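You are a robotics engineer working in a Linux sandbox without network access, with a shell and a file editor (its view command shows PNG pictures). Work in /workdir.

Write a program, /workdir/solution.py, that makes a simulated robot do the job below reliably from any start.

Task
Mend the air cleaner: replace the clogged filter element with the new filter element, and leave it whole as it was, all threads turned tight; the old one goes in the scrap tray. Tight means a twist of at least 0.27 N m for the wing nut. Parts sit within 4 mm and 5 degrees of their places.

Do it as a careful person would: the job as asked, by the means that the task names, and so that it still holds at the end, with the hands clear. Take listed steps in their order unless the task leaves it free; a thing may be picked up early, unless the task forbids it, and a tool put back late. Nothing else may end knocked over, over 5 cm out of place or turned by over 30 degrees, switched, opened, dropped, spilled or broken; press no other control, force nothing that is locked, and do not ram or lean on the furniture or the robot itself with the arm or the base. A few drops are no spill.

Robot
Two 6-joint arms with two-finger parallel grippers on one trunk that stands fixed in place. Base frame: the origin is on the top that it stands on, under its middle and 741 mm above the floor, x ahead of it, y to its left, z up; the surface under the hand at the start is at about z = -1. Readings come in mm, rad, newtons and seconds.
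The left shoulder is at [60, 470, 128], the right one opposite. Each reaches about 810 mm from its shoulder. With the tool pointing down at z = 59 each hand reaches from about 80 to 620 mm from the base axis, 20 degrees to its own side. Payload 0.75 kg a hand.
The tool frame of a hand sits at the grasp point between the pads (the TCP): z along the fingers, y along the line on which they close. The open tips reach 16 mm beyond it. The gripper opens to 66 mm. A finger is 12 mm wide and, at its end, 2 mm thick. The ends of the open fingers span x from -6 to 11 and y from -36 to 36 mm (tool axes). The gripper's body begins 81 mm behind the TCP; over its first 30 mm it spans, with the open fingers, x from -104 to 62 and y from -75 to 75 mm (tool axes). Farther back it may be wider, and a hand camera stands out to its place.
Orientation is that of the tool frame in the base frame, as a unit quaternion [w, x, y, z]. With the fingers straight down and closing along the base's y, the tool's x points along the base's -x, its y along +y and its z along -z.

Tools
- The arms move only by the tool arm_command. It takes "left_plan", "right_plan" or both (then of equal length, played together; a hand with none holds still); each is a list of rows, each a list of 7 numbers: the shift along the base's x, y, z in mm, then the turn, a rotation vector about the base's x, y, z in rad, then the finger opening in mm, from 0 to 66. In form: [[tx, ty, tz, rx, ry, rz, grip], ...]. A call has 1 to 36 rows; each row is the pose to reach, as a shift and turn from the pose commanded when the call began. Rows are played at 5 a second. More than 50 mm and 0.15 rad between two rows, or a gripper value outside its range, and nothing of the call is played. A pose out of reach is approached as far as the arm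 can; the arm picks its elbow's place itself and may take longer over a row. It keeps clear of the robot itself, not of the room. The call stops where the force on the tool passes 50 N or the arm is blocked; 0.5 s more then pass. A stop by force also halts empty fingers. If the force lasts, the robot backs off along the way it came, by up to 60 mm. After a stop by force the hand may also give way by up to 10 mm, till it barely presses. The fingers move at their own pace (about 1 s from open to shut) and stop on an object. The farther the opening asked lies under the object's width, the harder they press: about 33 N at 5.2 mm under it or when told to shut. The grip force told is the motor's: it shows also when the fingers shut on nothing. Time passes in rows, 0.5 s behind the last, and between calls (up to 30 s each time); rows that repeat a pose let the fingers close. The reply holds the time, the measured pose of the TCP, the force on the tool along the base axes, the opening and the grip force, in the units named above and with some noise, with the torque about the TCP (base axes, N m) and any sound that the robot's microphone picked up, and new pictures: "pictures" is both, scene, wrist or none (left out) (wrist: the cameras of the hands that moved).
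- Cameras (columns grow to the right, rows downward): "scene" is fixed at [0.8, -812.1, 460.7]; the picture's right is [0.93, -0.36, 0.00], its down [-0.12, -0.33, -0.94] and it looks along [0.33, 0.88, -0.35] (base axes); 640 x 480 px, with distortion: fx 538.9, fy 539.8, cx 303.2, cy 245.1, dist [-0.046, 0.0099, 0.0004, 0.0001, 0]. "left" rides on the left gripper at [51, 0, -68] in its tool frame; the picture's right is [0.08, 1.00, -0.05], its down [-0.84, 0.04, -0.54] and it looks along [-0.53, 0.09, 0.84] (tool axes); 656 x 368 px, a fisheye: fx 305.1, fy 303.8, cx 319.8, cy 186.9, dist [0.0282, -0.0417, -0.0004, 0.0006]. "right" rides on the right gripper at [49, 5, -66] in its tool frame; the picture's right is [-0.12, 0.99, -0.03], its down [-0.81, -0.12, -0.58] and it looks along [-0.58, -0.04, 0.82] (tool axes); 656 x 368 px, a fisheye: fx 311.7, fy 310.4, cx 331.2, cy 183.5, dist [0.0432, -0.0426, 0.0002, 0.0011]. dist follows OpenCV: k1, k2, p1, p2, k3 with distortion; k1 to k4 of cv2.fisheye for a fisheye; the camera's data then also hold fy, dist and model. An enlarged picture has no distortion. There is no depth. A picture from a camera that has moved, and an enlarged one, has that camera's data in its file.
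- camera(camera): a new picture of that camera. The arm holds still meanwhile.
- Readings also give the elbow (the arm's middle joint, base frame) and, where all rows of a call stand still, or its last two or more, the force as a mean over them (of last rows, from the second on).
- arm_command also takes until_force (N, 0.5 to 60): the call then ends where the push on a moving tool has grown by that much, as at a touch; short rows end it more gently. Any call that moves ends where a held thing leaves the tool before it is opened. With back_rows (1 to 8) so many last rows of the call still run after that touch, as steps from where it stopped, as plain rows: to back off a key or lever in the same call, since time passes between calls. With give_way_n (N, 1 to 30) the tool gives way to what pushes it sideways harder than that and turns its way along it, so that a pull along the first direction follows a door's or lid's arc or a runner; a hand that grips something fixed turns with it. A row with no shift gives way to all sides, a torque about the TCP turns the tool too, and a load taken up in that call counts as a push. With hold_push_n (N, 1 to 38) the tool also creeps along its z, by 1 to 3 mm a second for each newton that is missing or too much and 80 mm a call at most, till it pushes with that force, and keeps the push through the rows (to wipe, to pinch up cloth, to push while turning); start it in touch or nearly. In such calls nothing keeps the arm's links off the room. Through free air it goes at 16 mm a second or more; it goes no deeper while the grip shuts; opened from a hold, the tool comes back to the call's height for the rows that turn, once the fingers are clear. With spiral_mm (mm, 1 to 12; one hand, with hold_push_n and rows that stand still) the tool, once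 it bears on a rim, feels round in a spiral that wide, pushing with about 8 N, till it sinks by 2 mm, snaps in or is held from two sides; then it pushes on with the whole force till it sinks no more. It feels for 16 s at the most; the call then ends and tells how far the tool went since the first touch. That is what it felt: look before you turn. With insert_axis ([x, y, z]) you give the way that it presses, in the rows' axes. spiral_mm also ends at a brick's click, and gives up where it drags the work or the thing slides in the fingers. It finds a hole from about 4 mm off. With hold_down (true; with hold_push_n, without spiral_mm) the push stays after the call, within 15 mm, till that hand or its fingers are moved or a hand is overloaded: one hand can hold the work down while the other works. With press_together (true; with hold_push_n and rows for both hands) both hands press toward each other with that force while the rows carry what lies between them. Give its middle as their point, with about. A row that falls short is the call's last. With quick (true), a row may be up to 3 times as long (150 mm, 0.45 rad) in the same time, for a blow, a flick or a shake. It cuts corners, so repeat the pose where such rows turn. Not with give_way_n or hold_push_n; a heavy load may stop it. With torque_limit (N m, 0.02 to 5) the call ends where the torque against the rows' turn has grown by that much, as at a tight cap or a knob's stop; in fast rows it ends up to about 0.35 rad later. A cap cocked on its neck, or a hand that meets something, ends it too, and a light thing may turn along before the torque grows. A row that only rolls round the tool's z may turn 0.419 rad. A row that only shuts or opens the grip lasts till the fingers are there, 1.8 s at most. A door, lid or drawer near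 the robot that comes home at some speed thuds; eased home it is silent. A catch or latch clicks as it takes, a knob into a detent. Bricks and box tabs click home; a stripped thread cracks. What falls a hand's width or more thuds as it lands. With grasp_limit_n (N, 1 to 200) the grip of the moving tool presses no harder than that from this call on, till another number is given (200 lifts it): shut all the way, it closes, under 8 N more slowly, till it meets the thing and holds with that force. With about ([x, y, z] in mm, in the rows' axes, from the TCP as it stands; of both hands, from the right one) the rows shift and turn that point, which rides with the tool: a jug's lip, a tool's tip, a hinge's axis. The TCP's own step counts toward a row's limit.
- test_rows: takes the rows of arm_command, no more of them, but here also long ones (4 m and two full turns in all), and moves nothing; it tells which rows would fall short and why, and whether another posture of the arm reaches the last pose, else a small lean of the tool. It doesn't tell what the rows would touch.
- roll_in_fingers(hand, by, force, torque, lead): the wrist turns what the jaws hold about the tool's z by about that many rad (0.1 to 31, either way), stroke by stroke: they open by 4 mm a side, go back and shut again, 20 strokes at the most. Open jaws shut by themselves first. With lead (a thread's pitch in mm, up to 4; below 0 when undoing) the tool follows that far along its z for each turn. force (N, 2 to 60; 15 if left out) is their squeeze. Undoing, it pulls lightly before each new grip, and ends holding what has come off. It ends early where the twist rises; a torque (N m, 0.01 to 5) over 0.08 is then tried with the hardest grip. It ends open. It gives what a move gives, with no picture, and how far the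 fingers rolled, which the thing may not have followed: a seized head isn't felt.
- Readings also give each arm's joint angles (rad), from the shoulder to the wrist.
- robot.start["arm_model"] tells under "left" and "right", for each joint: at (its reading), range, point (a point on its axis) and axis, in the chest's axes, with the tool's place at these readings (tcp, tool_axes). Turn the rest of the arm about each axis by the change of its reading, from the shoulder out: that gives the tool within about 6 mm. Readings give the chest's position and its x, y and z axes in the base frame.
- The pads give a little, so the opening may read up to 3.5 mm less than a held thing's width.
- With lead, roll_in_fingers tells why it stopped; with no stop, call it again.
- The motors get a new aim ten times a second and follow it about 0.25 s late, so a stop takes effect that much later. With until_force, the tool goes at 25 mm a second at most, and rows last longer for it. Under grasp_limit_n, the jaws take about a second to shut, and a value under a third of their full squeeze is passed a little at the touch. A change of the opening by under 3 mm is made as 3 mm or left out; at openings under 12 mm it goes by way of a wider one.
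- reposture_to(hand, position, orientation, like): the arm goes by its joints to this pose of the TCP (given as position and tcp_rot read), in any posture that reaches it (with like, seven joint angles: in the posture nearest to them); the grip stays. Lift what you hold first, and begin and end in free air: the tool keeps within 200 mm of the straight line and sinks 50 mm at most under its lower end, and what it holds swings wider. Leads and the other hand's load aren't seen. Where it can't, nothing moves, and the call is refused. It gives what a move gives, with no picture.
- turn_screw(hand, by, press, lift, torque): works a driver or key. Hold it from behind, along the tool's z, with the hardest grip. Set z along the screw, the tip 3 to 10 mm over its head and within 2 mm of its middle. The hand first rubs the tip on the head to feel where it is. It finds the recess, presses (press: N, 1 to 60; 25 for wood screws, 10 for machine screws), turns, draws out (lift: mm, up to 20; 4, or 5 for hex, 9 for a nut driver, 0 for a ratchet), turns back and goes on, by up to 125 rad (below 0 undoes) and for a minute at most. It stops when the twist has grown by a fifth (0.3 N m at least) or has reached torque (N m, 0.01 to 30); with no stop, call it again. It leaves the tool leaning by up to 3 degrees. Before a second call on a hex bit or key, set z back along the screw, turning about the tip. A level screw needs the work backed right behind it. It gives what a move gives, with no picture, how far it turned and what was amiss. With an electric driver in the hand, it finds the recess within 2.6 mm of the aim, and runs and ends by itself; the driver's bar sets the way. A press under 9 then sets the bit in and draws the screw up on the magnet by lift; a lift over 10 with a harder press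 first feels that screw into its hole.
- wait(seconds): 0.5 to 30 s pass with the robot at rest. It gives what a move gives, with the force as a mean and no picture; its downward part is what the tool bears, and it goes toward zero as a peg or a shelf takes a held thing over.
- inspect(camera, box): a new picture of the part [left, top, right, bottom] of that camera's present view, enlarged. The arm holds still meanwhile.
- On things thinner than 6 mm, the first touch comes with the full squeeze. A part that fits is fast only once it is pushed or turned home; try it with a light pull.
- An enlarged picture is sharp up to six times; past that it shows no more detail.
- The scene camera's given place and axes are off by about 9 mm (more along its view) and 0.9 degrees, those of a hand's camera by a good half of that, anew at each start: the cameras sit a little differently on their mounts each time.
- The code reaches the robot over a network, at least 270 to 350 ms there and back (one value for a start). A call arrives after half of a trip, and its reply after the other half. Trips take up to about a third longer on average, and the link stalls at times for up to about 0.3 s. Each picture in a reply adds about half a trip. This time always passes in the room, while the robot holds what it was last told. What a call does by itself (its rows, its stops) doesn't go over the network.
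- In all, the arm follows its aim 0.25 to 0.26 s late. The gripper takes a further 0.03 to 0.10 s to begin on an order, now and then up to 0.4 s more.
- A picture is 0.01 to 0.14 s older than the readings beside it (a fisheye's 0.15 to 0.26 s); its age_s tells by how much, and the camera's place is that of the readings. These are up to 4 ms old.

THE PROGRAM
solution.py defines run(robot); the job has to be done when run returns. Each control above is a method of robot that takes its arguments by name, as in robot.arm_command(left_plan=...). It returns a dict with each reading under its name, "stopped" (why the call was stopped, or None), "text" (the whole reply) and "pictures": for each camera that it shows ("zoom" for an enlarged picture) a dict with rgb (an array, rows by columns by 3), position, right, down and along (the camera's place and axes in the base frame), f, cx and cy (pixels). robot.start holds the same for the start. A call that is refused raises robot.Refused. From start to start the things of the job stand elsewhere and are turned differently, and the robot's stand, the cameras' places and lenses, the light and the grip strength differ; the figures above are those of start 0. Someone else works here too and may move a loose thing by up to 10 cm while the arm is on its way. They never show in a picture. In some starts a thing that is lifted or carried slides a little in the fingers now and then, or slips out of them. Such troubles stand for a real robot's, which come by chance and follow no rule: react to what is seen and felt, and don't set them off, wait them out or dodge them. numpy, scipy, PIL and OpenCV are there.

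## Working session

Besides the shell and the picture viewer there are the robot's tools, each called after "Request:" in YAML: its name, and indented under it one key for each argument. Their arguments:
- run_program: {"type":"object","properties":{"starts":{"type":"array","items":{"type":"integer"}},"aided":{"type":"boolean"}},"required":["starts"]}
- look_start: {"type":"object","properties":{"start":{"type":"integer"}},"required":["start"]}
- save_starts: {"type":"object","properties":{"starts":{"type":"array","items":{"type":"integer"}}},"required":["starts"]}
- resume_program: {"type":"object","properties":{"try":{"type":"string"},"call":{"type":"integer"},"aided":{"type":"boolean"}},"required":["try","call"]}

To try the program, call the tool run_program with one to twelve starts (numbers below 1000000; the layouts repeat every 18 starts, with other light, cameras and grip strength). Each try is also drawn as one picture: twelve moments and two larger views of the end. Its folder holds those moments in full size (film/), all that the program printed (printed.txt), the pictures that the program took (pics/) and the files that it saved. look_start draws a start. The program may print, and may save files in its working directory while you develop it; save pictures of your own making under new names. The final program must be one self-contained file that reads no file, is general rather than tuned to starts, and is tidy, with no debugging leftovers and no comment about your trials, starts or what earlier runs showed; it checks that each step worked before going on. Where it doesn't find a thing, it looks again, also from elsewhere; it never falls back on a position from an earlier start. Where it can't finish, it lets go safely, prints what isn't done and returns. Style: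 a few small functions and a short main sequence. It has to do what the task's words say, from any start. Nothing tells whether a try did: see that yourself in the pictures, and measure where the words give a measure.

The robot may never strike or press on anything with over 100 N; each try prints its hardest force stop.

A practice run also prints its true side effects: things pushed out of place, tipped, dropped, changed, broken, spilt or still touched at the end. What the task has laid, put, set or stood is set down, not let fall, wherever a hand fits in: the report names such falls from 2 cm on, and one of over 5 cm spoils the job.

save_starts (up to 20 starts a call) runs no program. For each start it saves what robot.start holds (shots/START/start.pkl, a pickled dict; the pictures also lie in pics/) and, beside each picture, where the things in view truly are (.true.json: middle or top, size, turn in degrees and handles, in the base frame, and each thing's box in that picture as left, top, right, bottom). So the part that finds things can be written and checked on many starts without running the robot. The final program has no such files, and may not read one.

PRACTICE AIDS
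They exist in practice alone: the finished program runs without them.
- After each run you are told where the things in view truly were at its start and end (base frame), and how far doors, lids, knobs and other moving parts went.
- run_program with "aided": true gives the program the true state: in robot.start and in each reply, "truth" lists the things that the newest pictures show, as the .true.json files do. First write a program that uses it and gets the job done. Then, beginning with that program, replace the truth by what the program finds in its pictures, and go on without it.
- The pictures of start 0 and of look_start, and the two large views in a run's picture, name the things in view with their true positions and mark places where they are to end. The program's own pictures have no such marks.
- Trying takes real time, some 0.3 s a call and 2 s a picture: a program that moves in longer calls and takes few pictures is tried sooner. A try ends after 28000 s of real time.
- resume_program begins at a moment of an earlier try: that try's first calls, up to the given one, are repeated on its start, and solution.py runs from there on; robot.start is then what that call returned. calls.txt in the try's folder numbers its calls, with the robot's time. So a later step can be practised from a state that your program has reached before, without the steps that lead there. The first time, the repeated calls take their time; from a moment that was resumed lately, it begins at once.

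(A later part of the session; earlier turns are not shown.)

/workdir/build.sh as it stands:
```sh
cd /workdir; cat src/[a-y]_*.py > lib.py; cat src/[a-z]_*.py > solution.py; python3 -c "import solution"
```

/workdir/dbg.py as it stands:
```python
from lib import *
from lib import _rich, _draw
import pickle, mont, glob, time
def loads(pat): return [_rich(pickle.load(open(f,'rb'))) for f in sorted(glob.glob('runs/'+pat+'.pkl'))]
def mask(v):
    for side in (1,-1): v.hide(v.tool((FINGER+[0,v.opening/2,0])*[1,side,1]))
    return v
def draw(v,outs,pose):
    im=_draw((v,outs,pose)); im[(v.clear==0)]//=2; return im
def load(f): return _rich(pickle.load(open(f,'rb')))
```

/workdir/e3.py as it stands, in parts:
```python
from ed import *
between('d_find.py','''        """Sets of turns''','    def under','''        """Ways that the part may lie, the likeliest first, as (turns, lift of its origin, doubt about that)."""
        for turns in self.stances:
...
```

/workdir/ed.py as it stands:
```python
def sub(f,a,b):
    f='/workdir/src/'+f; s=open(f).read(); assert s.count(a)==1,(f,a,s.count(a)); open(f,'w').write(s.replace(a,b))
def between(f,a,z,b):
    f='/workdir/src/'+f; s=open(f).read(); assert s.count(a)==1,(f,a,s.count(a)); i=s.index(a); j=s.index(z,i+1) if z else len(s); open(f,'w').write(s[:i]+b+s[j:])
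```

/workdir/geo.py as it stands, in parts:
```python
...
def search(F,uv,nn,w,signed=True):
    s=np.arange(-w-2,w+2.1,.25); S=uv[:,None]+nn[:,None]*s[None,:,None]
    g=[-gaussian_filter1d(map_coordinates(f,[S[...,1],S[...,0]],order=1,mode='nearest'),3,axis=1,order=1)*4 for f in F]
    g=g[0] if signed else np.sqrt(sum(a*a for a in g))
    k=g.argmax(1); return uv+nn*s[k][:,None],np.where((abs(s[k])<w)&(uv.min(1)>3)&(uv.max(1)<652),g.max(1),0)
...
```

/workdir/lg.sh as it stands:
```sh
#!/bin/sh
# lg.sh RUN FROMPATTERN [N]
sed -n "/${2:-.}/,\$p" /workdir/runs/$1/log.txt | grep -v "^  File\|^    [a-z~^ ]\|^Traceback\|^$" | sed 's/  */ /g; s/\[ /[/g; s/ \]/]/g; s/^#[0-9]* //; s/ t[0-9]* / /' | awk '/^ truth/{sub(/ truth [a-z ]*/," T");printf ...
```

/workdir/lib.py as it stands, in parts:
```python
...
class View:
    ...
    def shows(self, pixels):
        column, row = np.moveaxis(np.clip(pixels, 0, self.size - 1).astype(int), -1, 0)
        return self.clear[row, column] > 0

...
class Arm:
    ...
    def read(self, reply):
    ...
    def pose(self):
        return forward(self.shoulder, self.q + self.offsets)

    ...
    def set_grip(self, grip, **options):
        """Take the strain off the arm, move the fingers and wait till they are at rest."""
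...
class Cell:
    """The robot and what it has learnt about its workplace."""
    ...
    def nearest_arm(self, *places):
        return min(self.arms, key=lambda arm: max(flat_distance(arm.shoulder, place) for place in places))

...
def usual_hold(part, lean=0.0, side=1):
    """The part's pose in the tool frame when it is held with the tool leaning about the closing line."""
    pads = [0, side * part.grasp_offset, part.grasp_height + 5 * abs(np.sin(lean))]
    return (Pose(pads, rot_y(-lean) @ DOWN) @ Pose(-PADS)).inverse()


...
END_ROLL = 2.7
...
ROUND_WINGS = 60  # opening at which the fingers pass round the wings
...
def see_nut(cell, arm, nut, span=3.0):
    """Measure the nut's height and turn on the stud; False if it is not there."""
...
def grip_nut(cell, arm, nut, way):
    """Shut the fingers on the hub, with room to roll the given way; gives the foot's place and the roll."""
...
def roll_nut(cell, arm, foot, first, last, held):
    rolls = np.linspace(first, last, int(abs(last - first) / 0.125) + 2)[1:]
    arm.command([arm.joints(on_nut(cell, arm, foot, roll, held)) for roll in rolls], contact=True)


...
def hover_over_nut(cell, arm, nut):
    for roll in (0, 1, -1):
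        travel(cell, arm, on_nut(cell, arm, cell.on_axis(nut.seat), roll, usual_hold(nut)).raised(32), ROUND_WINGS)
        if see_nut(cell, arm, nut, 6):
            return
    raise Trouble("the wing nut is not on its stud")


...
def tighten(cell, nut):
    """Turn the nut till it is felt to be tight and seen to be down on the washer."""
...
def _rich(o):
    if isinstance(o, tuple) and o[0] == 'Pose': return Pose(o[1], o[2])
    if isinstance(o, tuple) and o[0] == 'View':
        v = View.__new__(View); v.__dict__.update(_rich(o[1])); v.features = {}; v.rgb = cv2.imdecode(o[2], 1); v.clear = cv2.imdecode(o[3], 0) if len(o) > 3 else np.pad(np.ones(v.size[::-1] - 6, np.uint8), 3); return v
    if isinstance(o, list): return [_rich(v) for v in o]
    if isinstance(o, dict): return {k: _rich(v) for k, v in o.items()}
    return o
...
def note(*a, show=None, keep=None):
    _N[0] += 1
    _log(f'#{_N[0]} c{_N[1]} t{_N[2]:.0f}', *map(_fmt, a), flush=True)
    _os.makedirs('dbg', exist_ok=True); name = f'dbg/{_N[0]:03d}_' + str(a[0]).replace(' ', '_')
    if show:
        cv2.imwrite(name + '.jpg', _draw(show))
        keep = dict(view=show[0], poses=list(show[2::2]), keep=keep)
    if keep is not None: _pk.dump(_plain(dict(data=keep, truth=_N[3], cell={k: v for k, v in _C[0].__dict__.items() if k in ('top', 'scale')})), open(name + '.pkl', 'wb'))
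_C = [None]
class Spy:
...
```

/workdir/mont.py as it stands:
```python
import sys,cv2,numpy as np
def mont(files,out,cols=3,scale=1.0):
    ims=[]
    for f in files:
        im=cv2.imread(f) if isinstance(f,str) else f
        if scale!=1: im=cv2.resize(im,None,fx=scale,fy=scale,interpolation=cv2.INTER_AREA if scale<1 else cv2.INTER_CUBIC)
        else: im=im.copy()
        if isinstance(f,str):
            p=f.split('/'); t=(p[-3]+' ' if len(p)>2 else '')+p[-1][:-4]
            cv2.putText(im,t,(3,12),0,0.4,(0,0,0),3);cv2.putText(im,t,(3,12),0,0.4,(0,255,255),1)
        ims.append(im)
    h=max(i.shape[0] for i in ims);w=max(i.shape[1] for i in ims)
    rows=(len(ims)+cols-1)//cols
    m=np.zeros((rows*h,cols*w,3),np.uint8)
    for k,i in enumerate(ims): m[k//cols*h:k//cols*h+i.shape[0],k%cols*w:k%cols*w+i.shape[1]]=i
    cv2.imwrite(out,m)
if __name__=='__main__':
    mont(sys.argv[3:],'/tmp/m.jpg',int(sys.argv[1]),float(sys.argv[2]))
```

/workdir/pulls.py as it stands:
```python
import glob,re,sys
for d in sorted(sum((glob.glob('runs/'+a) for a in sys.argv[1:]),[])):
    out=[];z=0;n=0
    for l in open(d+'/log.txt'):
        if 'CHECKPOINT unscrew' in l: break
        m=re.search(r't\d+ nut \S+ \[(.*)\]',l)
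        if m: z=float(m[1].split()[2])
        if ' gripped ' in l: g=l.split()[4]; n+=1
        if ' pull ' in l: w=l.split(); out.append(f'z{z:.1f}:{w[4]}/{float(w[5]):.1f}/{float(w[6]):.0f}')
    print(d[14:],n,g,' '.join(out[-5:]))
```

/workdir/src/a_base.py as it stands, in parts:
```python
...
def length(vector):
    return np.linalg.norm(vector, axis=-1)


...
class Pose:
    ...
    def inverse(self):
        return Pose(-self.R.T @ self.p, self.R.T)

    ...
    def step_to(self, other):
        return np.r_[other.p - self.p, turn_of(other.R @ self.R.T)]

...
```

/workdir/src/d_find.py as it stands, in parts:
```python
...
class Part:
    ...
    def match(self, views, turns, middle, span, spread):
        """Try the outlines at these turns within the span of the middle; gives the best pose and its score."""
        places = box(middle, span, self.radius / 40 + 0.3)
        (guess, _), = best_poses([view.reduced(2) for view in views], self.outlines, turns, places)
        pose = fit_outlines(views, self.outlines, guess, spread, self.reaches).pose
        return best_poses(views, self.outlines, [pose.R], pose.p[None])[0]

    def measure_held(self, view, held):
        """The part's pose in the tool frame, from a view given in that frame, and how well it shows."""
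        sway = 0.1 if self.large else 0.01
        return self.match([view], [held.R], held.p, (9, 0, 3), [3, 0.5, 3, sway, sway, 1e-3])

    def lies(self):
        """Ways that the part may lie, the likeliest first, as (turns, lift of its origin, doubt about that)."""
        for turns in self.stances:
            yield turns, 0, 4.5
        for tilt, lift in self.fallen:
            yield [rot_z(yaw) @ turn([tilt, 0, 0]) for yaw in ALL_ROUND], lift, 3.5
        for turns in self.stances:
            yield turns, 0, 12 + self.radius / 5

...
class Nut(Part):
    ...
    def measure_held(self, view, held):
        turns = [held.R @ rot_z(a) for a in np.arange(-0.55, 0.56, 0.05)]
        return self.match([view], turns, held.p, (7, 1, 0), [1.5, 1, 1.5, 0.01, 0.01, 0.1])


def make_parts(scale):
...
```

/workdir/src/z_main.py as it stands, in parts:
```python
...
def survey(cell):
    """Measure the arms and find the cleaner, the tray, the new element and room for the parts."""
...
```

Request:
run_program:
  starts: [36,37,38,39,40,41,42,43,44,45,46,49]
  aided: true

```text
start 36: the program ran to its end; ended at 1143 s after 668 calls; force stops 0; side effects: none; picture: runs/024_start36/film.png
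truly, at the start (base frame, mm): new filter element middle [195.0, -300.0, 18.0], turned 165.0 degrees; air cleaner lid middle [359.0, -46.0, 116.0], turned -101.0 degrees; sealing washer middle [359.0, -46.0, 133.0], turned -101.0 degrees; wing nut middle [359.0, -46.0, 146.0], turned -101.0 degrees; clogged filter element middle [359.0, -46.0, 91.0], turned -101.0 degrees; scrap top [385.0, 304.0, 3.0], turned -114.0 degrees; scrap tray middle [385.0, 304.0, 16.0], turned -114.0 degrees; air cleaner leaflet middle [596.0, -249.0, 133.0], turned -103.0 degrees
truly, at the end (base frame, mm): new filter element middle [361.0, -45.0, 91.0], turned -174.0 degrees; air cleaner lid middle [360.0, -46.0, 116.0], turned -43.0 degrees; sealing washer middle [360.0, -46.0, 133.0], turned -106.0 degrees; wing nut middle [359.0, -46.0, 146.0], turned -110.0 degrees; clogged filter element middle [391.0, 296.0, 23.0], turned -150.0 degrees; scrap top [385.0, 304.0, 3.0], turned -114.0 degrees; scrap tray middle [385.0, 304.0, 16.0], turned -114.0 degrees

start 37: the program ran to its end; ended at 1587 s after 874 calls; force stops 0; side effects: none; picture: runs/024_start37/film.png
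truly, at the start (base frame, mm): new filter element middle [400.0, -213.0, 18.0], turned 64.0 degrees; air cleaner lid middle [371.0, -53.0, 117.0], turned -89.0 degrees; sealing washer middle [371.0, -53.0, 134.0], turned -89.0 degrees; wing nut middle [371.0, -53.0, 148.0], turned -89.0 degrees; clogged filter element middle [371.0, -53.0, 91.0], turned -89.0 degrees; scrap top [343.0, 283.0, 2.0], turned -88.0 degrees; scrap tray middle [343.0, 283.0, 13.0], turned -88.0 degrees; air cleaner leaflet middle [641.0, -190.0, 141.0], turned -91.0 degrees
truly, at the end (base frame, mm): new filter element middle [372.0, -52.0, 91.0], turned 84.0 degrees; air cleaner lid middle [371.0, -52.0, 117.0], turned -45.0 degrees; sealing washer middle [371.0, -53.0, 134.0], turned 20.0 degrees; wing nut middle [371.0, -53.0, 148.0], turned 23.0 degrees; clogged filter element middle [348.0, 288.0, 22.0], turned -21.0 degrees; scrap top [343.0, 283.0, 2.0], turned -88.0 degrees; scrap tray middle [343.0, 283.0, 13.0], turned -88.0 degrees

start 38: the program ran to its end; ended at 1217 s after 685 calls; force stops 0; side effects: none; picture: runs/024_start38/film.png
truly, at the start (base frame, mm): new filter element middle [267.0, -240.0, 19.0], turned 62.0 degrees; air cleaner lid middle [340.0, 51.0, 128.0], turned -89.0 degrees; sealing washer middle [340.0, 51.0, 147.0], turned -89.0 degrees; wing nut middle [340.0, 51.0, 163.0], turned -34.0 degrees; clogged filter element middle [340.0, 51.0, 100.0], turned -89.0 degrees; scrap top [316.0, 375.0, 1.0], turned -75.0 degrees; scrap tray middle [316.0, 375.0, 12.0], turned -75.0 degrees; air cleaner leaflet middle [564.0, -210.0, 135.0], turned -82.0 degrees
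truly, at the end (base frame, mm): new filter element middle [341.0, 52.0, 100.0], turned 152.0 degrees; air cleaner lid middle [341.0, 51.0, 128.0], turned -89.0 degrees; sealing washer middle [340.0, 52.0, 147.0], turned -89.0 degrees; wing nut middle [340.0, 51.0, 162.0], turned 5.0 degrees; clogged filter element middle [319.0, 382.0, 22.0], turned -48.0 degrees; scrap top [316.0, 375.0, 1.0], turned -75.0 degrees; scrap tray middle [316.0, 375.0, 12.0], turned -75.0 degrees

start 39: the program ran to its end; ended at 1309 s after 780 calls; force stops 0; side effects: none; picture: runs/024_start39/film.png
truly, at the start (base frame, mm): new filter element middle [259.0, -286.0, 19.0], turned 173.0 degrees; air cleaner lid middle [382.0, 19.0, 125.0], turned -84.0 degrees; sealing washer middle [382.0, 19.0, 143.0], turned -84.0 degrees; wing nut middle [382.0, 19.0, 157.0], turned -84.0 degrees; clogged filter element middle [382.0, 19.0, 97.0], turned -84.0 degrees; scrap top [322.0, 362.0, 2.0], turned -77.0 degrees; scrap tray middle [322.0, 362.0, 13.0], turned -77.0 degrees
truly, at the end (base frame, mm): new filter element middle [383.0, 19.0, 97.0], turned -115.0 degrees; air cleaner lid middle [382.0, 20.0, 125.0], turned -83.0 degrees; sealing washer middle [383.0, 20.0, 143.0], turned -79.0 degrees; wing nut middle [382.0, 19.0, 157.0], turned -112.0 degrees; clogged filter element middle [322.0, 356.0, 23.0], turned -114.0 degrees; scrap top [322.0, 362.0, 2.0], turned -77.0 degrees; scrap tray middle [322.0, 362.0, 14.0], turned -77.0 degrees

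start 40: the program ran to its end; ended at 1259 s after 723 calls; force stops 0; side effects: none; picture: runs/024_start40/film.png
truly, at the start (base frame, mm): new filter element middle [282.0, -337.0, 18.0], turned -145.0 degrees; air cleaner lid middle [338.0, -73.0, 131.0], turned -95.0 degrees; sealing washer middle [338.0, -73.0, 151.0], turned -95.0 degrees; wing nut middle [338.0, -73.0, 167.0], turned -95.0 degrees; clogged filter element middle [338.0, -73.0, 102.0], turned -95.0 degrees; scrap top [319.0, 241.0, -1.0], turned -92.0 degrees; air cleaner leaflet middle [595.0, -199.0, 131.0], turned -95.0 degrees; scrap tray middle [319.0, 241.0, 10.0], turned -92.0 degrees
truly, at the end (base frame, mm): new filter element middle [337.0, -73.0, 102.0], turned -136.0 degrees; air cleaner lid middle [338.0, -72.0, 131.0], turned -95.0 degrees; sealing washer middle [338.0, -74.0, 151.0], turned -92.0 degrees; wing nut middle [338.0, -73.0, 167.0], turned -6.0 degrees; clogged filter element middle [325.0, 246.0, 21.0], turned -32.0 degrees; scrap top [319.0, 240.0, -1.0], turned -92.0 degrees; scrap tray middle [319.0, 240.0, 10.0], turned -92.0 degrees

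start 41: the program ran to its end; ended at 1208 s after 677 calls; force stops 0; side effects: none; picture: runs/024_start41/film.png
truly, at the start (base frame, mm): new filter element middle [361.0, -309.0, 15.0], turned -83.0 degrees; air cleaner lid middle [399.0, 26.0, 120.0], turned -94.0 degrees; sealing washer middle [399.0, 26.0, 138.0], turned -94.0 degrees; wing nut middle [399.0, 26.0, 153.0], turned -112.0 degrees; clogged filter element middle [399.0, 26.0, 92.0], turned -94.0 degrees; scrap top [387.0, 379.0, -2.0], turned -90.0 degrees; scrap tray middle [387.0, 379.0, 11.0], turned -90.0 degrees; air cleaner leaflet middle [641.0, -74.0, 125.0], turned -84.0 degrees
truly, at the end (base frame, mm): new filter element middle [399.0, 27.0, 92.0], turned -20.0 degrees; air cleaner lid middle [400.0, 26.0, 120.0], turned -95.0 degrees; sealing washer middle [400.0, 26.0, 138.0], turned -105.0 degrees; wing nut middle [399.0, 26.0, 152.0], turned -42.0 degrees; clogged filter element middle [392.0, 373.0, 19.0], turned -113.0 degrees; scrap top [387.0, 379.0, -2.0], turned -90.0 degrees; scrap tray middle [387.0, 379.0, 11.0], turned -90.0 degrees

start 42: the program ran to its end; ended at 1286 s after 736 calls; force stops 0; side effects: none; picture: runs/024_start42/film.png
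truly, at the start (base frame, mm): new filter element middle [313.0, -378.0, 15.0], turned -150.0 degrees; air cleaner lid middle [351.0, 28.0, 112.0], turned -95.0 degrees; sealing washer middle [351.0, 28.0, 129.0], turned -95.0 degrees; wing nut middle [351.0, 28.0, 143.0], turned 126.0 degrees; clogged filter element middle [351.0, 28.0, 87.0], turned -95.0 degrees; scrap top [340.0, 348.0, -1.0], turned -99.0 degrees; scrap tray middle [340.0, 348.0, 12.0], turned -99.0 degrees; air cleaner leaflet middle [616.0, -148.0, 120.0], turned -88.0 degrees
truly, at the end (base frame, mm): new filter element middle [350.0, 29.0, 87.0], turned -39.0 degrees; air cleaner lid middle [350.0, 28.0, 112.0], turned -91.0 degrees; sealing washer middle [351.0, 29.0, 129.0], turned -89.0 degrees; wing nut middle [351.0, 28.0, 143.0], turned -126.0 degrees; clogged filter element middle [345.0, 347.0, 19.0], turned -34.0 degrees; scrap top [340.0, 348.0, -1.0], turned -99.0 degrees; scrap tray middle [340.0, 348.0, 12.0], turned -99.0 degrees

start 43: the program ran to its end; ended at 1349 s after 768 calls; force stops 0; side effects: none; picture: runs/024_start43/film.png
truly, at the start (base frame, mm): new filter element middle [373.0, -368.0, 22.0], turned -1.0 degrees; air cleaner lid middle [384.0, -88.0, 135.0], turned -91.0 degrees; sealing washer middle [384.0, -88.0, 154.0], turned -91.0 degrees; wing nut middle [384.0, -88.0, 170.0], turned 16.0 degrees; clogged filter element middle [384.0, -88.0, 105.0], turned -91.0 degrees; scrap top [372.0, 229.0, 4.0], turned -97.0 degrees; scrap tray middle [372.0, 229.0, 15.0], turned -97.0 degrees
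truly, at the end (base frame, mm): new filter element middle [384.0, -88.0, 105.0], turned 19.0 degrees; air cleaner lid middle [385.0, -87.0, 135.0], turned -90.0 degrees; sealing washer middle [385.0, -88.0, 154.0], turned -82.0 degrees; wing nut middle [384.0, -88.0, 169.0], turned -70.0 degrees; clogged filter element middle [383.0, 232.0, 26.0], turned -40.0 degrees; scrap top [372.0, 229.0, 4.0], turned -97.0 degrees; scrap tray middle [372.0, 229.0, 15.0], turned -97.0 degrees

start 44: the program ran to its end; ended at 1398 s after 790 calls; force stops 0; side effects: none; picture: runs/024_start44/film.png
truly, at the start (base frame, mm): new filter element middle [294.0, -240.0, 17.0], turned -176.0 degrees; air cleaner lid middle [318.0, 5.0, 120.0], turned -97.0 degrees; sealing washer middle [318.0, 5.0, 137.0], turned -97.0 degrees; wing nut middle [318.0, 5.0, 152.0], turned -97.0 degrees; clogged filter element middle [318.0, 5.0, 93.0], turned -97.0 degrees; scrap top [337.0, 314.0, 1.0], turned -103.0 degrees; scrap tray middle [337.0, 314.0, 14.0], turned -103.0 degrees; air cleaner leaflet middle [616.0, -151.0, 138.0], turned -98.0 degrees
truly, at the end (base frame, mm): new filter element middle [319.0, 6.0, 93.0], turned -123.0 degrees; air cleaner lid middle [319.0, 4.0, 120.0], turned -106.0 degrees; sealing washer middle [319.0, 5.0, 137.0], turned -98.0 degrees; wing nut middle [318.0, 5.0, 152.0], turned -10.0 degrees; clogged filter element middle [342.0, 315.0, 21.0], turned -38.0 degrees; scrap top [337.0, 314.0, 1.0], turned -103.0 degrees; scrap tray middle [337.0, 314.0, 14.0], turned -103.0 degrees

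start 45: the program ran to its end; ended at 1288 s after 705 calls; force stops 0; side effects: none; picture: runs/024_start45/film.png
truly, at the start (base frame, mm): new filter element middle [359.0, -443.0, 22.0], turned -131.0 degrees; air cleaner lid middle [359.0, 12.0, 134.0], turned -78.0 degrees; sealing washer middle [359.0, 12.0, 153.0], turned -78.0 degrees; wing nut middle [359.0, 12.0, 169.0], turned -78.0 degrees; clogged filter element middle [359.0, 12.0, 105.0], turned -78.0 degrees; scrap top [274.0, 328.0, 4.0], turned -81.0 degrees; scrap tray middle [274.0, 328.0, 16.0], turned -81.0 degrees
truly, at the end (base frame, mm): new filter element middle [359.0, 13.0, 105.0], turned -40.0 degrees; air cleaner lid middle [358.0, 12.0, 134.0], turned -72.0 degrees; sealing washer middle [359.0, 12.0, 153.0], turned -98.0 degrees; wing nut middle [359.0, 12.0, 169.0], turned -27.0 degrees; clogged filter element middle [279.0, 330.0, 26.0], turned -17.0 degrees; scrap top [275.0, 326.0, 4.0], turned -80.0 degrees; scrap tray middle [275.0, 326.0, 16.0], turned -80.0 degrees

start 46: the program ran to its end; ended at 1281 s after 744 calls; force stops 0; side effects: none; picture: runs/024_start46/film.png
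truly, at the start (base frame, mm): new filter element middle [227.0, -280.0, 20.0], turned -167.0 degrees; air cleaner lid middle [277.0, -77.0, 129.0], turned -83.0 degrees; sealing washer middle [277.0, -77.0, 148.0], turned -83.0 degrees; wing nut middle [277.0, -77.0, 164.0], turned 50.0 degrees; clogged filter element middle [277.0, -77.0, 101.0], turned -83.0 degrees; scrap top [214.0, 250.0, 2.0], turned -84.0 degrees; air cleaner leaflet middle [535.0, -262.0, 133.0], turned -87.0 degrees; scrap tray middle [214.0, 250.0, 15.0], turned -84.0 degrees
truly, at the end (base frame, mm): new filter element middle [278.0, -75.0, 101.0], turned -135.0 degrees; air cleaner lid middle [278.0, -76.0, 129.0], turned -79.0 degrees; sealing washer middle [278.0, -77.0, 148.0], turned -69.0 degrees; wing nut middle [277.0, -77.0, 163.0], turned 8.0 degrees; clogged filter element middle [221.0, 252.0, 24.0], turned 9.0 degrees; scrap top [214.0, 250.0, 2.0], turned -84.0 degrees; scrap tray middle [214.0, 250.0, 15.0], turned -84.0 degrees; air cleaner leaflet middle [535.0, -262.0, 133.0], turned -87.0 degrees

start 49: the program ran to its end; ended at 1199 s after 681 calls; force stops 0; side effects: none; picture: runs/024_start49/film.png
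truly, at the start (base frame, mm): new filter element middle [291.0, 293.0, 13.0], turned -26.0 degrees; air cleaner lid middle [271.0, -45.0, 123.0], turned -101.0 degrees; sealing washer middle [271.0, -45.0, 142.0], turned -101.0 degrees; wing nut middle [271.0, -45.0, 158.0], turned -101.0 degrees; clogged filter element middle [271.0, -45.0, 94.0], turned -101.0 degrees; scrap top [155.0, -241.0, -6.0], turned -94.0 degrees; air cleaner leaflet middle [500.0, -346.0, 129.0], turned -100.0 degrees; scrap tray middle [155.0, -241.0, 6.0], turned -94.0 degrees
truly, at the end (base frame, mm): new filter element middle [271.0, -46.0, 94.0], turned -117.0 degrees; air cleaner lid middle [271.0, -44.0, 123.0], turned -100.0 degrees; sealing washer middle [271.0, -45.0, 142.0], turned -71.0 degrees; wing nut middle [271.0, -45.0, 158.0], turned -107.0 degrees; clogged filter element middle [162.0, -239.0, 16.0], turned -97.0 degrees; scrap top [155.0, -241.0, -6.0], turned -94.0 degrees; scrap tray middle [155.0, -241.0, 6.0], turned -94.0 degrees; air cleaner leaflet middle [500.0, -346.0, 129.0], turned -100.0 degrees
```

```bash
cd /workdir; cp -r src src_v24; cat > summ.py <<'E'
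import glob,re,sys
for d in sorted(sum((glob.glob('runs/'+a) for a in sys.argv[1:]),[])):
    L=open(d+'/log.txt').read(); ls=L.split('\n')
    tw=[float(l.split()[5]) for l in ls if '  twist' in l]
    ev=[re.sub(r'^.*?(c\d+) t\d+ ',r'\1 ',l)[:75] for l in ls if 'TROUBLE' in l or 'STOPPED' in l or l.startswith('  !')]
    off={n:L.count('offered '+n) for n in('new','lid','sealing','wing')}
    print(d[14:],'ck',L.count('CHECKPOINT'),'search',L.count(' search '),'offers',*off.values(),'grasps',L.count(' grasp '),'strokes',L.count('gripped'),'twist',tw[-1:],'|','; '.join(ev[:6]))
E
python3 summ.py '024_*'; python3 pulls.py '024_*'
```

```text
36 ck 10 search 0 offers 1 1 1 1 grasps 7 strokes 18 twist [-0.87] | 
37 ck 10 search 0 offers 1 1 7 1 grasps 8 strokes 25 twist [-0.91] | c550 TROUBLE the sealing washer would not go onto its seat
38 ck 10 search 0 offers 1 1 1 1 grasps 7 strokes 18 twist [-0.73] | 
39 ck 10 search 1 offers 1 1 4 2 grasps 8 strokes 21 twist [-0.86] | c355 TROUBLE the new element is no longer where it was
40 ck 10 search 0 offers 1 1 1 1 grasps 7 strokes 21 twist [-0.77] | 
41 ck 10 search 0 offers 1 1 2 1 grasps 7 strokes 17 twist [-0.72] | 
42 ck 10 search 0 offers 1 1 1 1 grasps 7 strokes 21 twist [-0.82] | c182 stopped in row 1 (left hand): the held thing left the tool; the comman
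43 ck 10 search 0 offers 1 1 1 1 grasps 7 strokes 23 twist [-0.79] | 
44 ck 10 search 0 offers 1 1 1 1 grasps 7 strokes 25 twist [-0.67] | 
45 ck 10 search 1 offers 1 1 1 1 grasps 7 strokes 19 twist [-0.95] | 
46 ck 10 search 0 offers 1 1 1 1 grasps 8 strokes 21 twist [-0.66] | c347 stopped in row 6 (right hand): the held thing left the tool; the comma; c347 TROUBLE the new element slipped out of the fingers
49 ck 10 search 0 offers 1 1 1 1 grasps 7 strokes 19 twist [-1.23] | c674 ["right hand out of reach, approached as far as the arm can: row 1 (ro
36 9 11.9 z1.7:3/0.0/-18 z2.3:9/0.3/-24 z2.5:7/0.2/-24 z3.4:7/0.1/-24 z3.2:13/15.5/-7
37 13 12.2 z3.7:3/0.1/-20 z6.4:3/0.4/-21 z4.5:11/0.9/-20 z5.6:7/0.7/-17 z5.4:13/20.6/-7
38 9 13.4 z2.6:7/0.2/-26 z2.9:7/0.1/-14 z3.6:9/0.1/-19 z3.5:9/0.3/-28 z4.7:17/14.8/-8
39 11 13.3 z2.4:7/0.9/-30 z2.8:7/0.2/-17 z3.1:5/0.2/-22 z2.8:17/15.4/-7
40 11 14.0 z3.5:11/0.2/-24 z3.9:7/0.1/-17 z4.3:5/0.2/-20 z5.2:7/0.2/-20 z5.4:15/14.8/-6
41 8 13.3 z1.4:7/0.1/-19 z2.4:5/0.5/-21 z3.5:3/0.2/-22 z3.8:9/2.9/-22 z4.8:15/17.2/-6
42 11 12.1 z2.0:3/0.2/-22 z2.0:11/0.6/-22 z3.0:7/0.3/-18 z2.9:15/9.7/-28 z4.0:13/14.7/-5
43 12 13.9 z3.6:7/0.2/-24 z4.0:1/0.2/-16 z4.5:11/0.2/-19 z4.3:11/0.2/-18 z5.3:17/16.0/-8
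44 13 12.4 z2.5:7/0.5/-17 z3.9:9/1.3/-22 z4.8:7/4.1/-29 z4.2:7/1.5/-21 z4.9:13/16.8/-7
45 10 14.0 z2.5:5/2.3/-18 z2.9:11/1.0/-15 z2.5:5/0.5/-16 z4.1:11/3.8/-24 z4.4:15/14.6/-9
46 10 13.5 z2.2:3/0.2/-28 z2.8:1/-0.0/-14 z3.6:7/0.0/-24 z4.0:1/0.1/-19 z4.5:17/15.4/-6
49 10 13.7 z1.9:3/0.1/-24 z2.5:3/0.0/-15 z2.8:3/-0.0/-20 z3.3:5/0.2/-20 z4.1:15/17.1/-5
```

```bash
cd /workdir && for s in 37 39; do echo == $s; ./lg.sh 024_start$s "CHECKPOINT fit_on_lid" 900 | sed '/CHECKPOINT fit_on_sea/q' | grep -v "hover\|viewpoint" | sed 's/ yaw [-0-9.]*//; s/sealing washer//' | cut -c1-150 | head -32; done; grep -h "cleaner \[" runs/024_start3[79]/log.txt;  ./lg.sh 024_start49 . 14 | cut -c1-190
```

```text
== 37

CHECKPOINT fit_on_lid call 476
c481 measured  0.77 [219.47 -229.62 -1.] [0.2 0.06 1.03] 1.59 T[213.0, -231.0, 2.0] tilt 0 [-2.0, 7.0]
c481 grasp  right lean 0.0 cost 2.74 [1. 0.05 2.3 -0.04 0.82 -0.07]
c492 held  0.64 23.5 [4.26 -0.01 20.2] [-0.98 -0.01 2.93 0.01 -0.08 -0.] T[212.0, -232.0, 29.0] tilt 1 [24.0, 33.0]
c497 held  0.41 23.5 [8.49 -0.16 20.15] [4.23 -0.16 -0.06 -0.05 0.1 -0.] T[370.0, -52.0, 164.0] tilt 1 [159.0, 168.0]
c503 lowered 10.34 16.15 17.2 3.9
c504 held  0.31 23.5 [9.73 0.05 20.6] [1.24 0.22 0.46 -0.01 -0.04 0.] T[375.0, -51.0, 148.0] tilt 13 [139.0, 156.0]
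c504 offered  [0.13 0.33 15.68] 0.82
c512 lowered 5.34 11.89 18.9 -2.2
c513 held  0.3 23.5 [8.55 0.03 20.25] [-1.18 -0.02 -0.36 0.05 0.01 0.] T[375.0, -51.0, 145.0] tilt 37 [132.0, 159.0]
c513 offered  [1.22 0.05 11.89] 0.66
c522 lowered 7.84 10.67 16.9 3.3
c523 held  0.29 23.5 [8.53 -0.04 20.53] [-1.2 -0.09 -0.08 0.04 0.02 0.] T[373.0, -52.0, 144.0] tilt 38 [130.0, 158.0]
c523 offered  [-0.49 -0.28 10.67] 0.6
c530 lowered 7.84 10.59 18.5 0.5
c531 held  0.19 24.4 [8.33 -0.02 15.53] [-1.4 -0.08 -5.08 0.03 0.02 -0.] T[376.0, -51.0, 145.0] tilt 44 [130.0, 160.0]
c531 offered  [2.28 1.09 10.59] 0.35
c538 lowered 7.84 10.85 12.7 -6.1
c539 held  0.21 24.4 [7.14 0.23 17.49] [-2.58 0.18 -3.11 0.09 0.02 0.] T[375.0, -50.0, 145.0] tilt 44 [130.0, 160.0]
c539 offered  [1.76 1.34 10.85] 0.65
c549 lowered 0.34 9.22 16.3 4.6
c550 held  0.15 24.4 [9.12 0. 14.28] [-0.61 -0.05 -6.33 0.03 0.03 -0.] T[374.0, -52.0, 144.0] tilt 49 [128.0, 160.0]
c550 offered  [0.77 -0.03 9.22] 1.07
c550 TROUBLE the  would not go onto its seat T[374.0, -52.0, 144.0] tilt 49 [128.0, 160.0]
c554 held  0.16 24.4 [8.33 0.03 16.16] [-1.4 -0.02 -4.44 0.05 0.02 0.] T[215.0, -228.0, 33.0] tilt 49 [17.0, 48.0]
c557 lowered 5.5 8.31 20.7 10.9
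c569 measured  0.76 [216.9 -233.71 -1.06] [-3.1 -3.99 0.98] 2.52 T[210.0, -235.0, 2.0] tilt 0 [-2.0, 7.0]
c569 grasp  right lean 0.0 cost 2.74 [0.95 0.03 2.32 0.04 0.81 0.01]
c580 held  0.64 23.5 [2.63 0.05 20.16] [-0.98 0.05 2.55 0.02 -0.09 -0.] T[210.0, -234.0, 30.0] tilt 4 [25.0, 36.0]
c585 held  0.55 23.5 [2.76 0.04 19.94] [0.13 -0.01 -0.23 0.01 0.01 0.] T[371.0, -52.0, 169.0] tilt 0 [165.0, 173.0]
c600 lowered -9.66 -3.24 14.0 -1.9
== 39

CHECKPOINT fit_on_lid call 466
c471 measured  0.72 [116.28 183.55 0.41] [0.07 -0.04 0.04] 3.75 T[115.0, 188.0, 3.0] tilt 0 [-2.0, 7.0]
c471 grasp  left lean 0.2 cost 2.21 [-1.39 -0.06 2.45 0.02 0.52 -0.12]
c482 held  0.55 25.9 [2.88 0.16 23.57] [-2.2 0.16 4.49 -0.05 -0.03 0.] T[115.0, 185.0, 32.0] tilt 0 [27.0, 37.0]
c486 held  0.48 25.9 [2.86 0.18 23.63] [-0.02 0.01 0.06 -0.01 -0.05 0.] T[380.0, 20.0, 180.0] tilt 3 [175.0, 186.0]
c494 lowered 6.25 11.32 17.7 2.7
c495 held  0.48 25.9 [2.88 0.18 23.61] [0.02 0.01 -0.02 0. 0.04 -0.] T[380.0, 22.0, 158.0] tilt 3 [153.0, 164.0]
c495 offered  [-0.83 0.09 11.34] 0.31
c502 lowered 8.75 11.34 10.5 1.6
c503 held  0.44 25.9 [2.91 0.19 23.58] [0.03 0.01 -0.04 0. 0.01 -0.] T[380.0, 22.0, 158.0] tilt 3 [153.0, 164.0]
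c503 offered  [-0.66 0.86 11.37] 0.2
c511 lowered 6.25 11.39 13.8 1.5
c512 held  0.51 25.9 [2.91 0.18 23.59] [-0. -0.01 0.01 -0. -0.01 0.] T[379.0, 24.0, 158.0] tilt 3 [153.0, 164.0]
c512 offered  [-1.5 1.98 11.38] 0.28
c529 lowered -11.25 -4.52 13.8 -3.8
c530 held  0.38 25.9 [4.74 0.17 18.95] [1.83 -0.01 -4.64 0.12 -0.07 -0.] T[382.0, 20.0, 143.0] tilt 0 [138.0, 147.0]
c530 offered  [0.18 -0.1 -0.37] 1.01
c538 measured  0.63 [385.33 20.22 142.46] [-0.42 0.33 0.23] 3.08 T[382.0, 20.0, 143.0] tilt 0 [138.0, 147.0]
CHECKPOINT fit_on_sea call 538
#19 c46 t81 cleaner [375.39 -49.86 131.85] size 132.02 rms 0.92
#19 c46 t75 cleaner [385.75  19.89 142.23] size 139.89 rms 0.98
c656 twist 2.52 -0.45 14.3 3.5
c657 twist 2.67 -0.45 14.3 3.5
c658 twist 2.7 -0.46 14.3 0.6
c661 nut 0.63 [-0.31 0.06 -0.5] 101.03 T[271.0, -45.0, 158.0] yaw -78.0 tilt 0 [147.0, 168.0]
c666 gripped 13.7 -0.66
c667 twist -0.3 -0.44 14.3 -0.7
c668 twist -0.14 -0.36 14.6 -0.7
c669 twist 0.02 -0.29 14.6 0.0
c670 twist 0.18 -0.1 14.6 -6.4
c671 twist 0.34 -0.47 14.6 5.4
c672 twist 0.49 -1.23 15.4 2.8
 ! c674 ["right hand out of reach, approached as far as the arm can: row 1 (row 1: the arm can't take that pose from this posture; short b
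c675 nut 0.61 [0.09 -0.18 -0.65] 72.09 T[271.0, -45.0, 158.0] yaw -107.0 tilt 0 [147.0, 168.0]
CHECKPOINT tighten_win call 675
```

```bash
cd /workdir; python3 mont.py 3 0.62 $(ls runs/024_start37/dbg/*held_seal*.jpg | sed -n '3,5p') $(ls runs/024_start39/dbg/*held_seal*.jpg | sed -n '3,5p')
```

```text
(no output)
```

View /tmp/m.jpg

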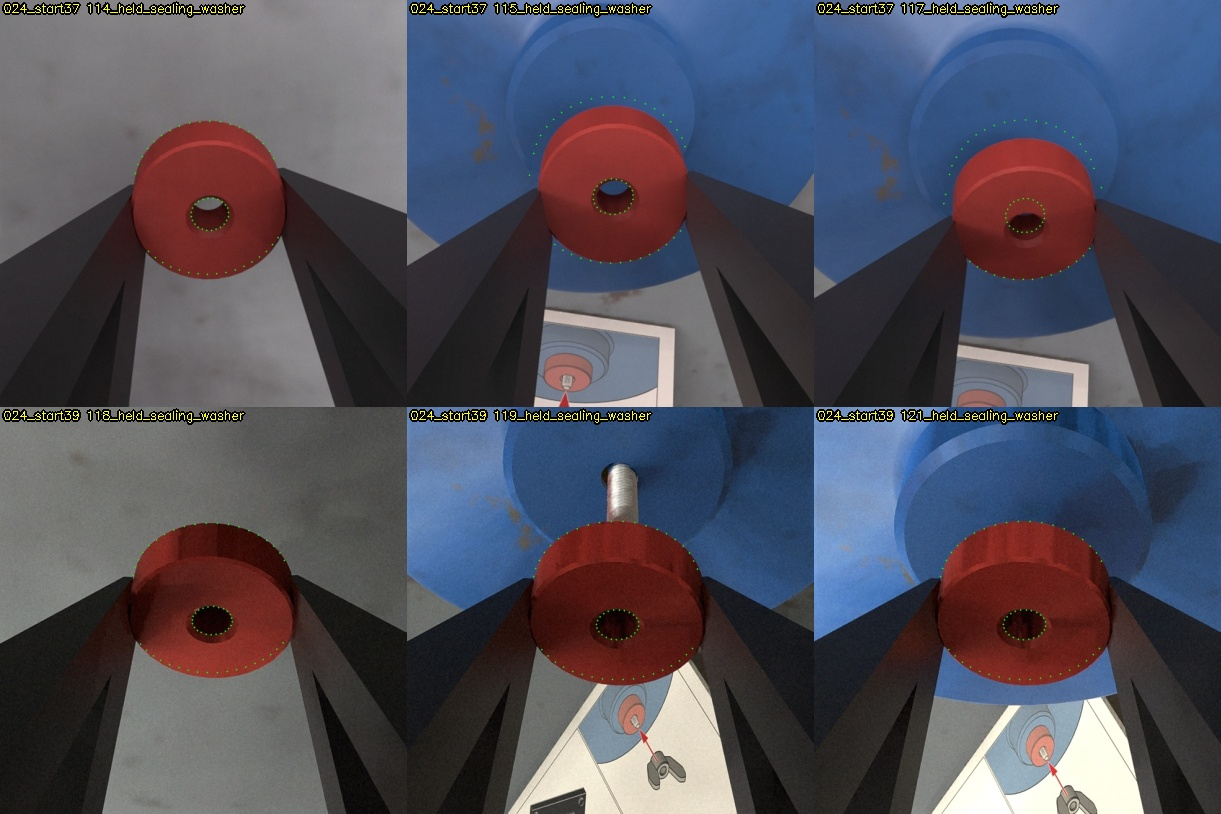

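```bash
cd /workdir && cat > t10.py <<'E'
from dbg import *
for f in sorted(glob.glob('runs/024_start37/dbg/*held_seal*.pkl'))[:6]+sorted(glob.glob('runs/024_start39/dbg/*held_seal*.pkl'))[:4]:
    d=load(f); D=d['data']; v=D['view']; p=D['poses'][0]
    print(f[5:24],v.focal,v.middle,v.size,v.pose.p,p.p,D['keep'].p,round(np.degrees(p.tilt),1))
E
python3 t10.py; grep -n "^49[0-8]" runs/024_start37/calls.txt | cut -c1-140
```

```text
024_start37/dbg/070 [830. 830.] [367.  375.1] [656 656] [ 50.09   1.07 -62.33] [ 3.25 -0.01 20.08] [ 4.58 -0.   16.97] 179.9
024_start37/dbg/071 [870.9 870.9] [369.9 381.6] [656 656] [ 50.09   1.07 -62.33] [ 3.14  0.   20.17] [ 4.58 -0.   16.97] 179.9
024_start37/dbg/114 [829.1 829.1] [368.8 383.2] [656 656] [ 50.09   1.07 -62.33] [ 4.26 -0.01 20.2 ] [ 5.24 -0.   17.28] 179.7
024_start37/dbg/115 [863.7 863.7] [369.9 392.9] [656 656] [ 50.09   1.07 -62.33] [ 8.49 -0.16 20.15] [ 5.24 -0.   17.28] 179.8
024_start37/dbg/117 [822.1 822.1] [375.6 432.5] [656 656] [ 50.09   1.07 -62.33] [ 9.73  0.05 20.6 ] [ 5.24 -0.   17.28] 179.8
024_start37/dbg/120 [817.5 817.5] [375.7 448.2] [656 656] [ 50.09   1.07 -62.33] [ 8.55  0.03 20.25] [ 5.24 -0.   17.28] 179.8
024_start39/dbg/068 [1021.1 1021.1] [429.3 335.6] [656 656] [ 60.07   1.32 -75.35] [ 4.41  0.11 20.72] [ 4.81  0.   19.53] 168.5
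024_start39/dbg/069 [1034.8 1034.8] [426.5 339.7] [656 656] [ 60.07   1.32 -75.35] [ 4.51  0.08 20.54] [ 4.81  0.   19.53] 168.5
024_start39/dbg/118 [1014.8 1014.8] [427.1 337.6] [656 656] [ 60.07   1.32 -75.35] [ 2.88  0.16 23.57] [ 5.07  0.   19.08] 168.8
024_start39/dbg/119 [1075.7 1075.7] [429.7 344. ] [656 656] [ 60.07   1.32 -75.35] [ 2.86  0.18 23.63] [ 5.07  0.   19.08] 168.9
490:490 922.7 s arm_command
491:491 925.0 s arm_command
492:492 925.3 s inspect
493:493 926.7 s reposture_to
494:494 929.0 s arm_command
495:495 932.3 s arm_command
496:496 933.4 s arm_command
497:497 933.7 s inspect
498:498 935.2 s arm_command
```

```bash
cd /workdir && cat > t11.py <<'E'
from dbg import *
import re
N=dict(wing='wing nut',sealing='sealing washer',lid='air cleaner lid',clogged='clogged filter element',new='new filter element')
for r in sorted(glob.glob('runs/02[1-4]_*')):
    fs=sorted(glob.glob(r+'/dbg/*.pkl')); prev=None; lastname=''
    for f in fs:
        b=f.split('/')[-1]
        if 'held_' not in b:
            if 'hover' in b: prev='hover'
            elif 'tray' not in b: prev=None
            continue
        if prev is None: continue
        d=pickle.load(open(f,'rb')); k=b.split('_')[2].replace('.pkl','')
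        tool=_rich(d['data']['view'][1]['tool']); held=_rich(d['data']['poses'][0]); T=d['truth'][N[k]]
        c=tool.inverse()(T['centre'])
        if prev=='hover': prev=(c,held,T); continue
        dm=prev[1].step_to(held)
        if length(dm[:3])>1.8 or abs(c-prev[0])[2]>4: print(r[5:],b[:3],k,'meas',(dm*[1,1,1,57,57,57]).round(1),'true',(c-prev[0]).round(1),'tilt',prev[2].get('tilt'),T.get('tilt'))
        prev=None
E
python3 t11.py
```

```text
Traceback (most recent call last):
  File "/workdir/t11.py", line 14, in <module>
    tool=_rich(d['data']['view'][1]['tool']); held=_rich(d['data']['poses'][0]); T=d['truth'][N[k]]
         ^^^^^
NameError: name '_rich' is not defined
```

```bash
cd /workdir && sed -i 's/^import re/from lib import _rich/' t11.py && python3 t11.py | sed 's/  */ /g' | cut -c1-140
```

```text
021_start15 085 clogged meas [-0.2 0.1 2.6 -0.9 -0.2 -0. ] true [-0.6 1.8 -0.5] tilt 1 2
021_start8 074 sealing meas [ 0.6 0.1 -2.3 0. 0. -0. ] true [-0.1 -2.1 -1.3] tilt 1 2
022_start18 083 clogged meas [ 1.8 -0.1 -1.7 -1.4 0.7 -0. ] true [ 1.1 1.3 -2. ] tilt 7 1
022_start18 091 new meas [ 1.5 0.1 3. -0.4 2.1 -0. ] true [0.9 1.9 5. ] tilt 0 4
022_start23 090 lid meas [ 0.6 -0.1 2.4 0.3 -0.1 0. ] true [-1.4 -1.7 3.4] tilt 1 1
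022_start25 080 lid meas [-1.4 -0.2 1.9 -0.8 1.8 -0. ] true [ 0.1 -0.7 6.6] tilt 0 2
022_start28 080 clogged meas [-0.2 0.1 4. -0.3 0.6 0. ] true [-0.8 -0.2 2.5] tilt 5 2
022_start28 116 wing meas [-4.1 0.2 -0.2 0.1 0. -1.4] true [-1.5 0.9 3.5] tilt 0 1
023_start31 069 sealing meas [ 1. 0.2 -2.6 0. -0. 0. ] true [ 3. -1.4 -0.8] tilt 1 2
024_start36 060 sealing meas [ 0.6 -0. -1.9 -0.1 0. 0. ] true [-1.8 -1.7 -0. ] tilt 0 1
024_start37 115 sealing meas [ 4.2 -0.2 -0.1 -0. 0.1 -0. ] true [ 1. -5.7 7.9] tilt 1 1
024_start38 063 sealing meas [-0.9 0.2 2.3 0. 0. 0. ] true [-1.6 -2.1 -2.6] tilt 1 1
024_start40 085 clogged meas [-1.1 -0.2 2.7 0.3 -2.9 0. ] true [ 2.5 2.2 -0.5] tilt 9 3
024_start45 065 sealing meas [ 0.8 0. -2.8 -0. -0. -0. ] true [ 1.2 -1.5 -2.9] tilt 0 1
024_start45 090 new meas [-1.1 0.2 6.6 -1. -0.1 -0. ] true [-1.7 -0.7 8.4] tilt 0 3
024_start45 113 sealing meas [ 0.4 -0. 3.8 0.2 0.4 -0. ] true [-0.8 0.6 5.8] tilt 0 7
024_start46 064 sealing meas [ 1.1 -0.3 -2.9 -0. -0. -0. ] true [-7.1 2.9 -2.1] tilt 0 1
024_start46 123 wing meas [ 1.8 0.9 0.7 -0.2 0. -21.1] true [1.5 2.7 5.9] tilt 0 0
024_start49 080 clogged meas [-1.3 0.1 2.8 -0.7 -0.3 -0. ] true [-0.6 -0.6 1.2] tilt 0 1
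```

```bash
cd /workdir && cat > e4.py <<'E'
from ed import *
between('d_find.py','''        """The part's pose in the tool frame, from''','    def lies','''        """The part's pose in the tool frame, from a view given in that frame, and how well it shows.

        One view doesn't tell how far off a small part is, so that is taken to slide only downwards.
        """
        if self.large:
            return self.match([view], [held.R], held.p, (9, 0, 9), [3, 0.5, 3, 0.1, 0.1, 1e-3])
        return self.match([view], [held.R], held.p, (0, 0, 9), [0.01, 0.5, 3, 1e-3, 1e-3, 1e-3])

''')
sub('d_find.py','held.p, (7, 1, 0), [1.5, 1, 1.5, 0.01, 0.01, 0.1])','held.p, (0, 1, 9), [0.01, 1, 3, 1e-3, 1e-3, 0.1])')
E
python3 e4.py; ./build.sh; cat > t12.py <<'E'
from dbg import *
for k,i in (('sealing',1),('wing',0)):
  out=[]
  for r in sorted(glob.glob('runs/02[24]_*')):
    fs=sorted(glob.glob(r+'/dbg/*.pkl')); hs=[j for j,f in enumerate(fs) if 'hover_'+k in f]
    if not hs: continue
    row=[]
    for f in fs[hs[-1]+1:hs[-1]+3]:
        if 'held_'+k not in f: continue
        d=load(f); D=d['data']; part=make_parts(d['cell']['scale'])[i]
        p,s=part.measure_held(D['view'],D['keep']); row.append(f"{p.p[2]-D['keep'].p[2]:+.1f}({s:.2f})")
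    out.append(r[14:]+':'+'/'.join(row))
  print(k,' '.join(out))
E
python3 t12.py
```

```text
sealing 18:+0.4(0.64)/+0.5(0.61) 22:+0.6(0.51)/+0.5(0.59) 23:-0.0(0.48)/+0.0(0.39) 25:+0.1(0.48)/-0.9(0.46) 27: 28:-0.5(0.54)/+0.2(0.57) 29:+1.1(0.61)/+1.1(0.62) 31:+1.1(0.47) 32:+0.2(0.49)/+0.0(0.46) 34:+0.5(0.48)/+0.5(0.50) 36:+1.8(0.63)/+1.8(0.63) 37:+0.2(0.63)/+0.2(0.56) 38:-0.1(0.51)/+1.0(0.43) 39:-0.3(0.47)/-0.3(0.33) 40:+0.6(0.57)/+0.5(0.51) 41:-0.4(0.49)/-0.4(0.36) 42:-0.2(0.50)/-0.2(0.48) 43:+0.0(0.60)/-0.1(0.62) 44:-1.0(0.33)/-0.9(0.31) 45:-0.5(0.41)/+4.2(0.51) 46:-0.4(0.42)/-0.8(0.38) 49:+1.0(0.51)/+1.0(0.52)
wing 18:+1.1(0.51)/+0.1(0.46) 22:-0.7(0.47)/+0.1(0.64) 23:-0.0(0.56)/+0.0(0.57) 25:-0.8(0.46)/+0.5(0.58) 28:+5.8(0.21)/+2.6(0.52) 29:+0.2(0.49)/+0.4(0.58) 32:+1.2(0.45)/-0.3(0.52) 34:+0.8(0.56)/+0.1(0.62) 36:+1.3(0.49)/+0.2(0.58) 37:-0.2(0.48)/+0.2(0.55) 38:+0.6(0.43)/+0.0(0.50) 39:-0.1(0.43)/+0.0(0.47) 40:-0.9(0.47)/-0.0(0.56) 41:+1.9(0.60)/+0.1(0.45) 42:-0.0(0.45)/-0.1(0.44) 43:+0.5(0.51)/+0.4(0.52) 44:+0.1(0.54)/-0.1(0.46) 45:-1.0(0.55)/+0.1(0.61) 46:+7.4(0.24)/+5.4(0.57) 49:+0.3(0.15)/+0.7(0.57)
```

```bash
cd /workdir && cat > tw.py <<'E'
import glob,re,sys
for d in sorted(sum((glob.glob('runs/'+a) for a in sys.argv[1:]),[])):
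    out=[]
    for l in open(d+'/log.txt').read().split('CHECKPOINT screw_on')[-1].split('\n'):
        if '  twist' in l: out.append('%d'%(-100*float(l.split()[5])))
        if ' gripped' in l: out.append('|')
        m=re.search(r't\d+ nut \S+ \[.*\] (\S+)',l)
        if m: out.append('y%.0f'%float(m[1]))
    print(d[14:],' '.join(out[-22:]))
E
python3 tw.py '024_*'; grep -h "c67[23]" runs/024_start49/log.txt | head -3
```

```text
36 | y80 | y79 | y80 | y80 | y80 | 28 45 13 38 y84 | 47 42 41 87 y69
37 | y79 | y79 | y79 | y79 | y79 | 17 y80 | 25 20 38 40 8 37 91 y23
38 | y148 | y149 | y148 | y149 | y149 | y149 | 20 42 35 32 21 52 60 73 y3
39 | y150 | y148 | y149 | y149 | y149 | y150 | 22 9 30 23 48 52 37 86 y68
40 | y80 | y80 | y80 | y80 | y80 | y80 | 37 43 38 34 26 53 56 77 y174
41 y150 | y150 | y151 | y150 | y151 | 19 28 26 22 y169 | 28 20 13 59 72 y137
42 | y150 | y150 | y150 | y150 | y150 | y150 | 21 28 19 48 53 43 53 82 y55
43 y75 | y76 | y75 | y76 | y75 | y76 | y76 | 22 42 37 27 8 31 79 y111
44 | y145 | y144 | 28 27 22 41 51 41 51 43 46 44 y179 | 17 59 35 67 y170
45 | y148 | y148 | y149 | y148 | y148 | 26 23 15 17 y169 | 37 8 28 95 y152
46 | y87 | y87 | y87 | y87 | y87 | y87 | y87 | 30 36 27 28 56 66 y8
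49 y88 | y88 | y88 | y88 | 35 47 45 45 46 y101 | 44 36 28 10 47 123 y72
#154 c672 t1183   twist 0.49 -1.23 15.4 2.8
```

```bash
cd /workdir && cp src/z_main.py main_full.py && python3 - <<'E'
from ed import *
between('z_main.py','@guarded',None,'''def back(cell, arm, nut, tag):
    foot, roll = grip_nut(cell, arm, nut, -1)
    out = []
    for i in range(24):
        roll_nut(cell, arm, foot, roll, roll - 0.08, usual_hold(nut)); roll -= 0.08
        out.append(int(100 * arm.twist))
    roll_nut(cell, arm, foot, roll, -END_ROLL, usual_hold(nut))
    note("BACK", tag, *out, "free", arm.twist)
    arm.set_grip(ROUND_WINGS)
    see_nut(cell, arm, nut)


@guarded
def run(robot):
    cell = _C[0] = Cell(Spy(robot))
    nut, washer, lid, old, new = survey(cell)
    arm = cell.nearest_arm(cell.top)
    hover_over_nut(cell, arm, nut)
    back(cell, arm, nut, "as found")
    for i in range(2):
        tighten(cell, nut)
        back(cell, arm, nut, "mine")
''')
E
./build.sh
```

```text
(no output)
```

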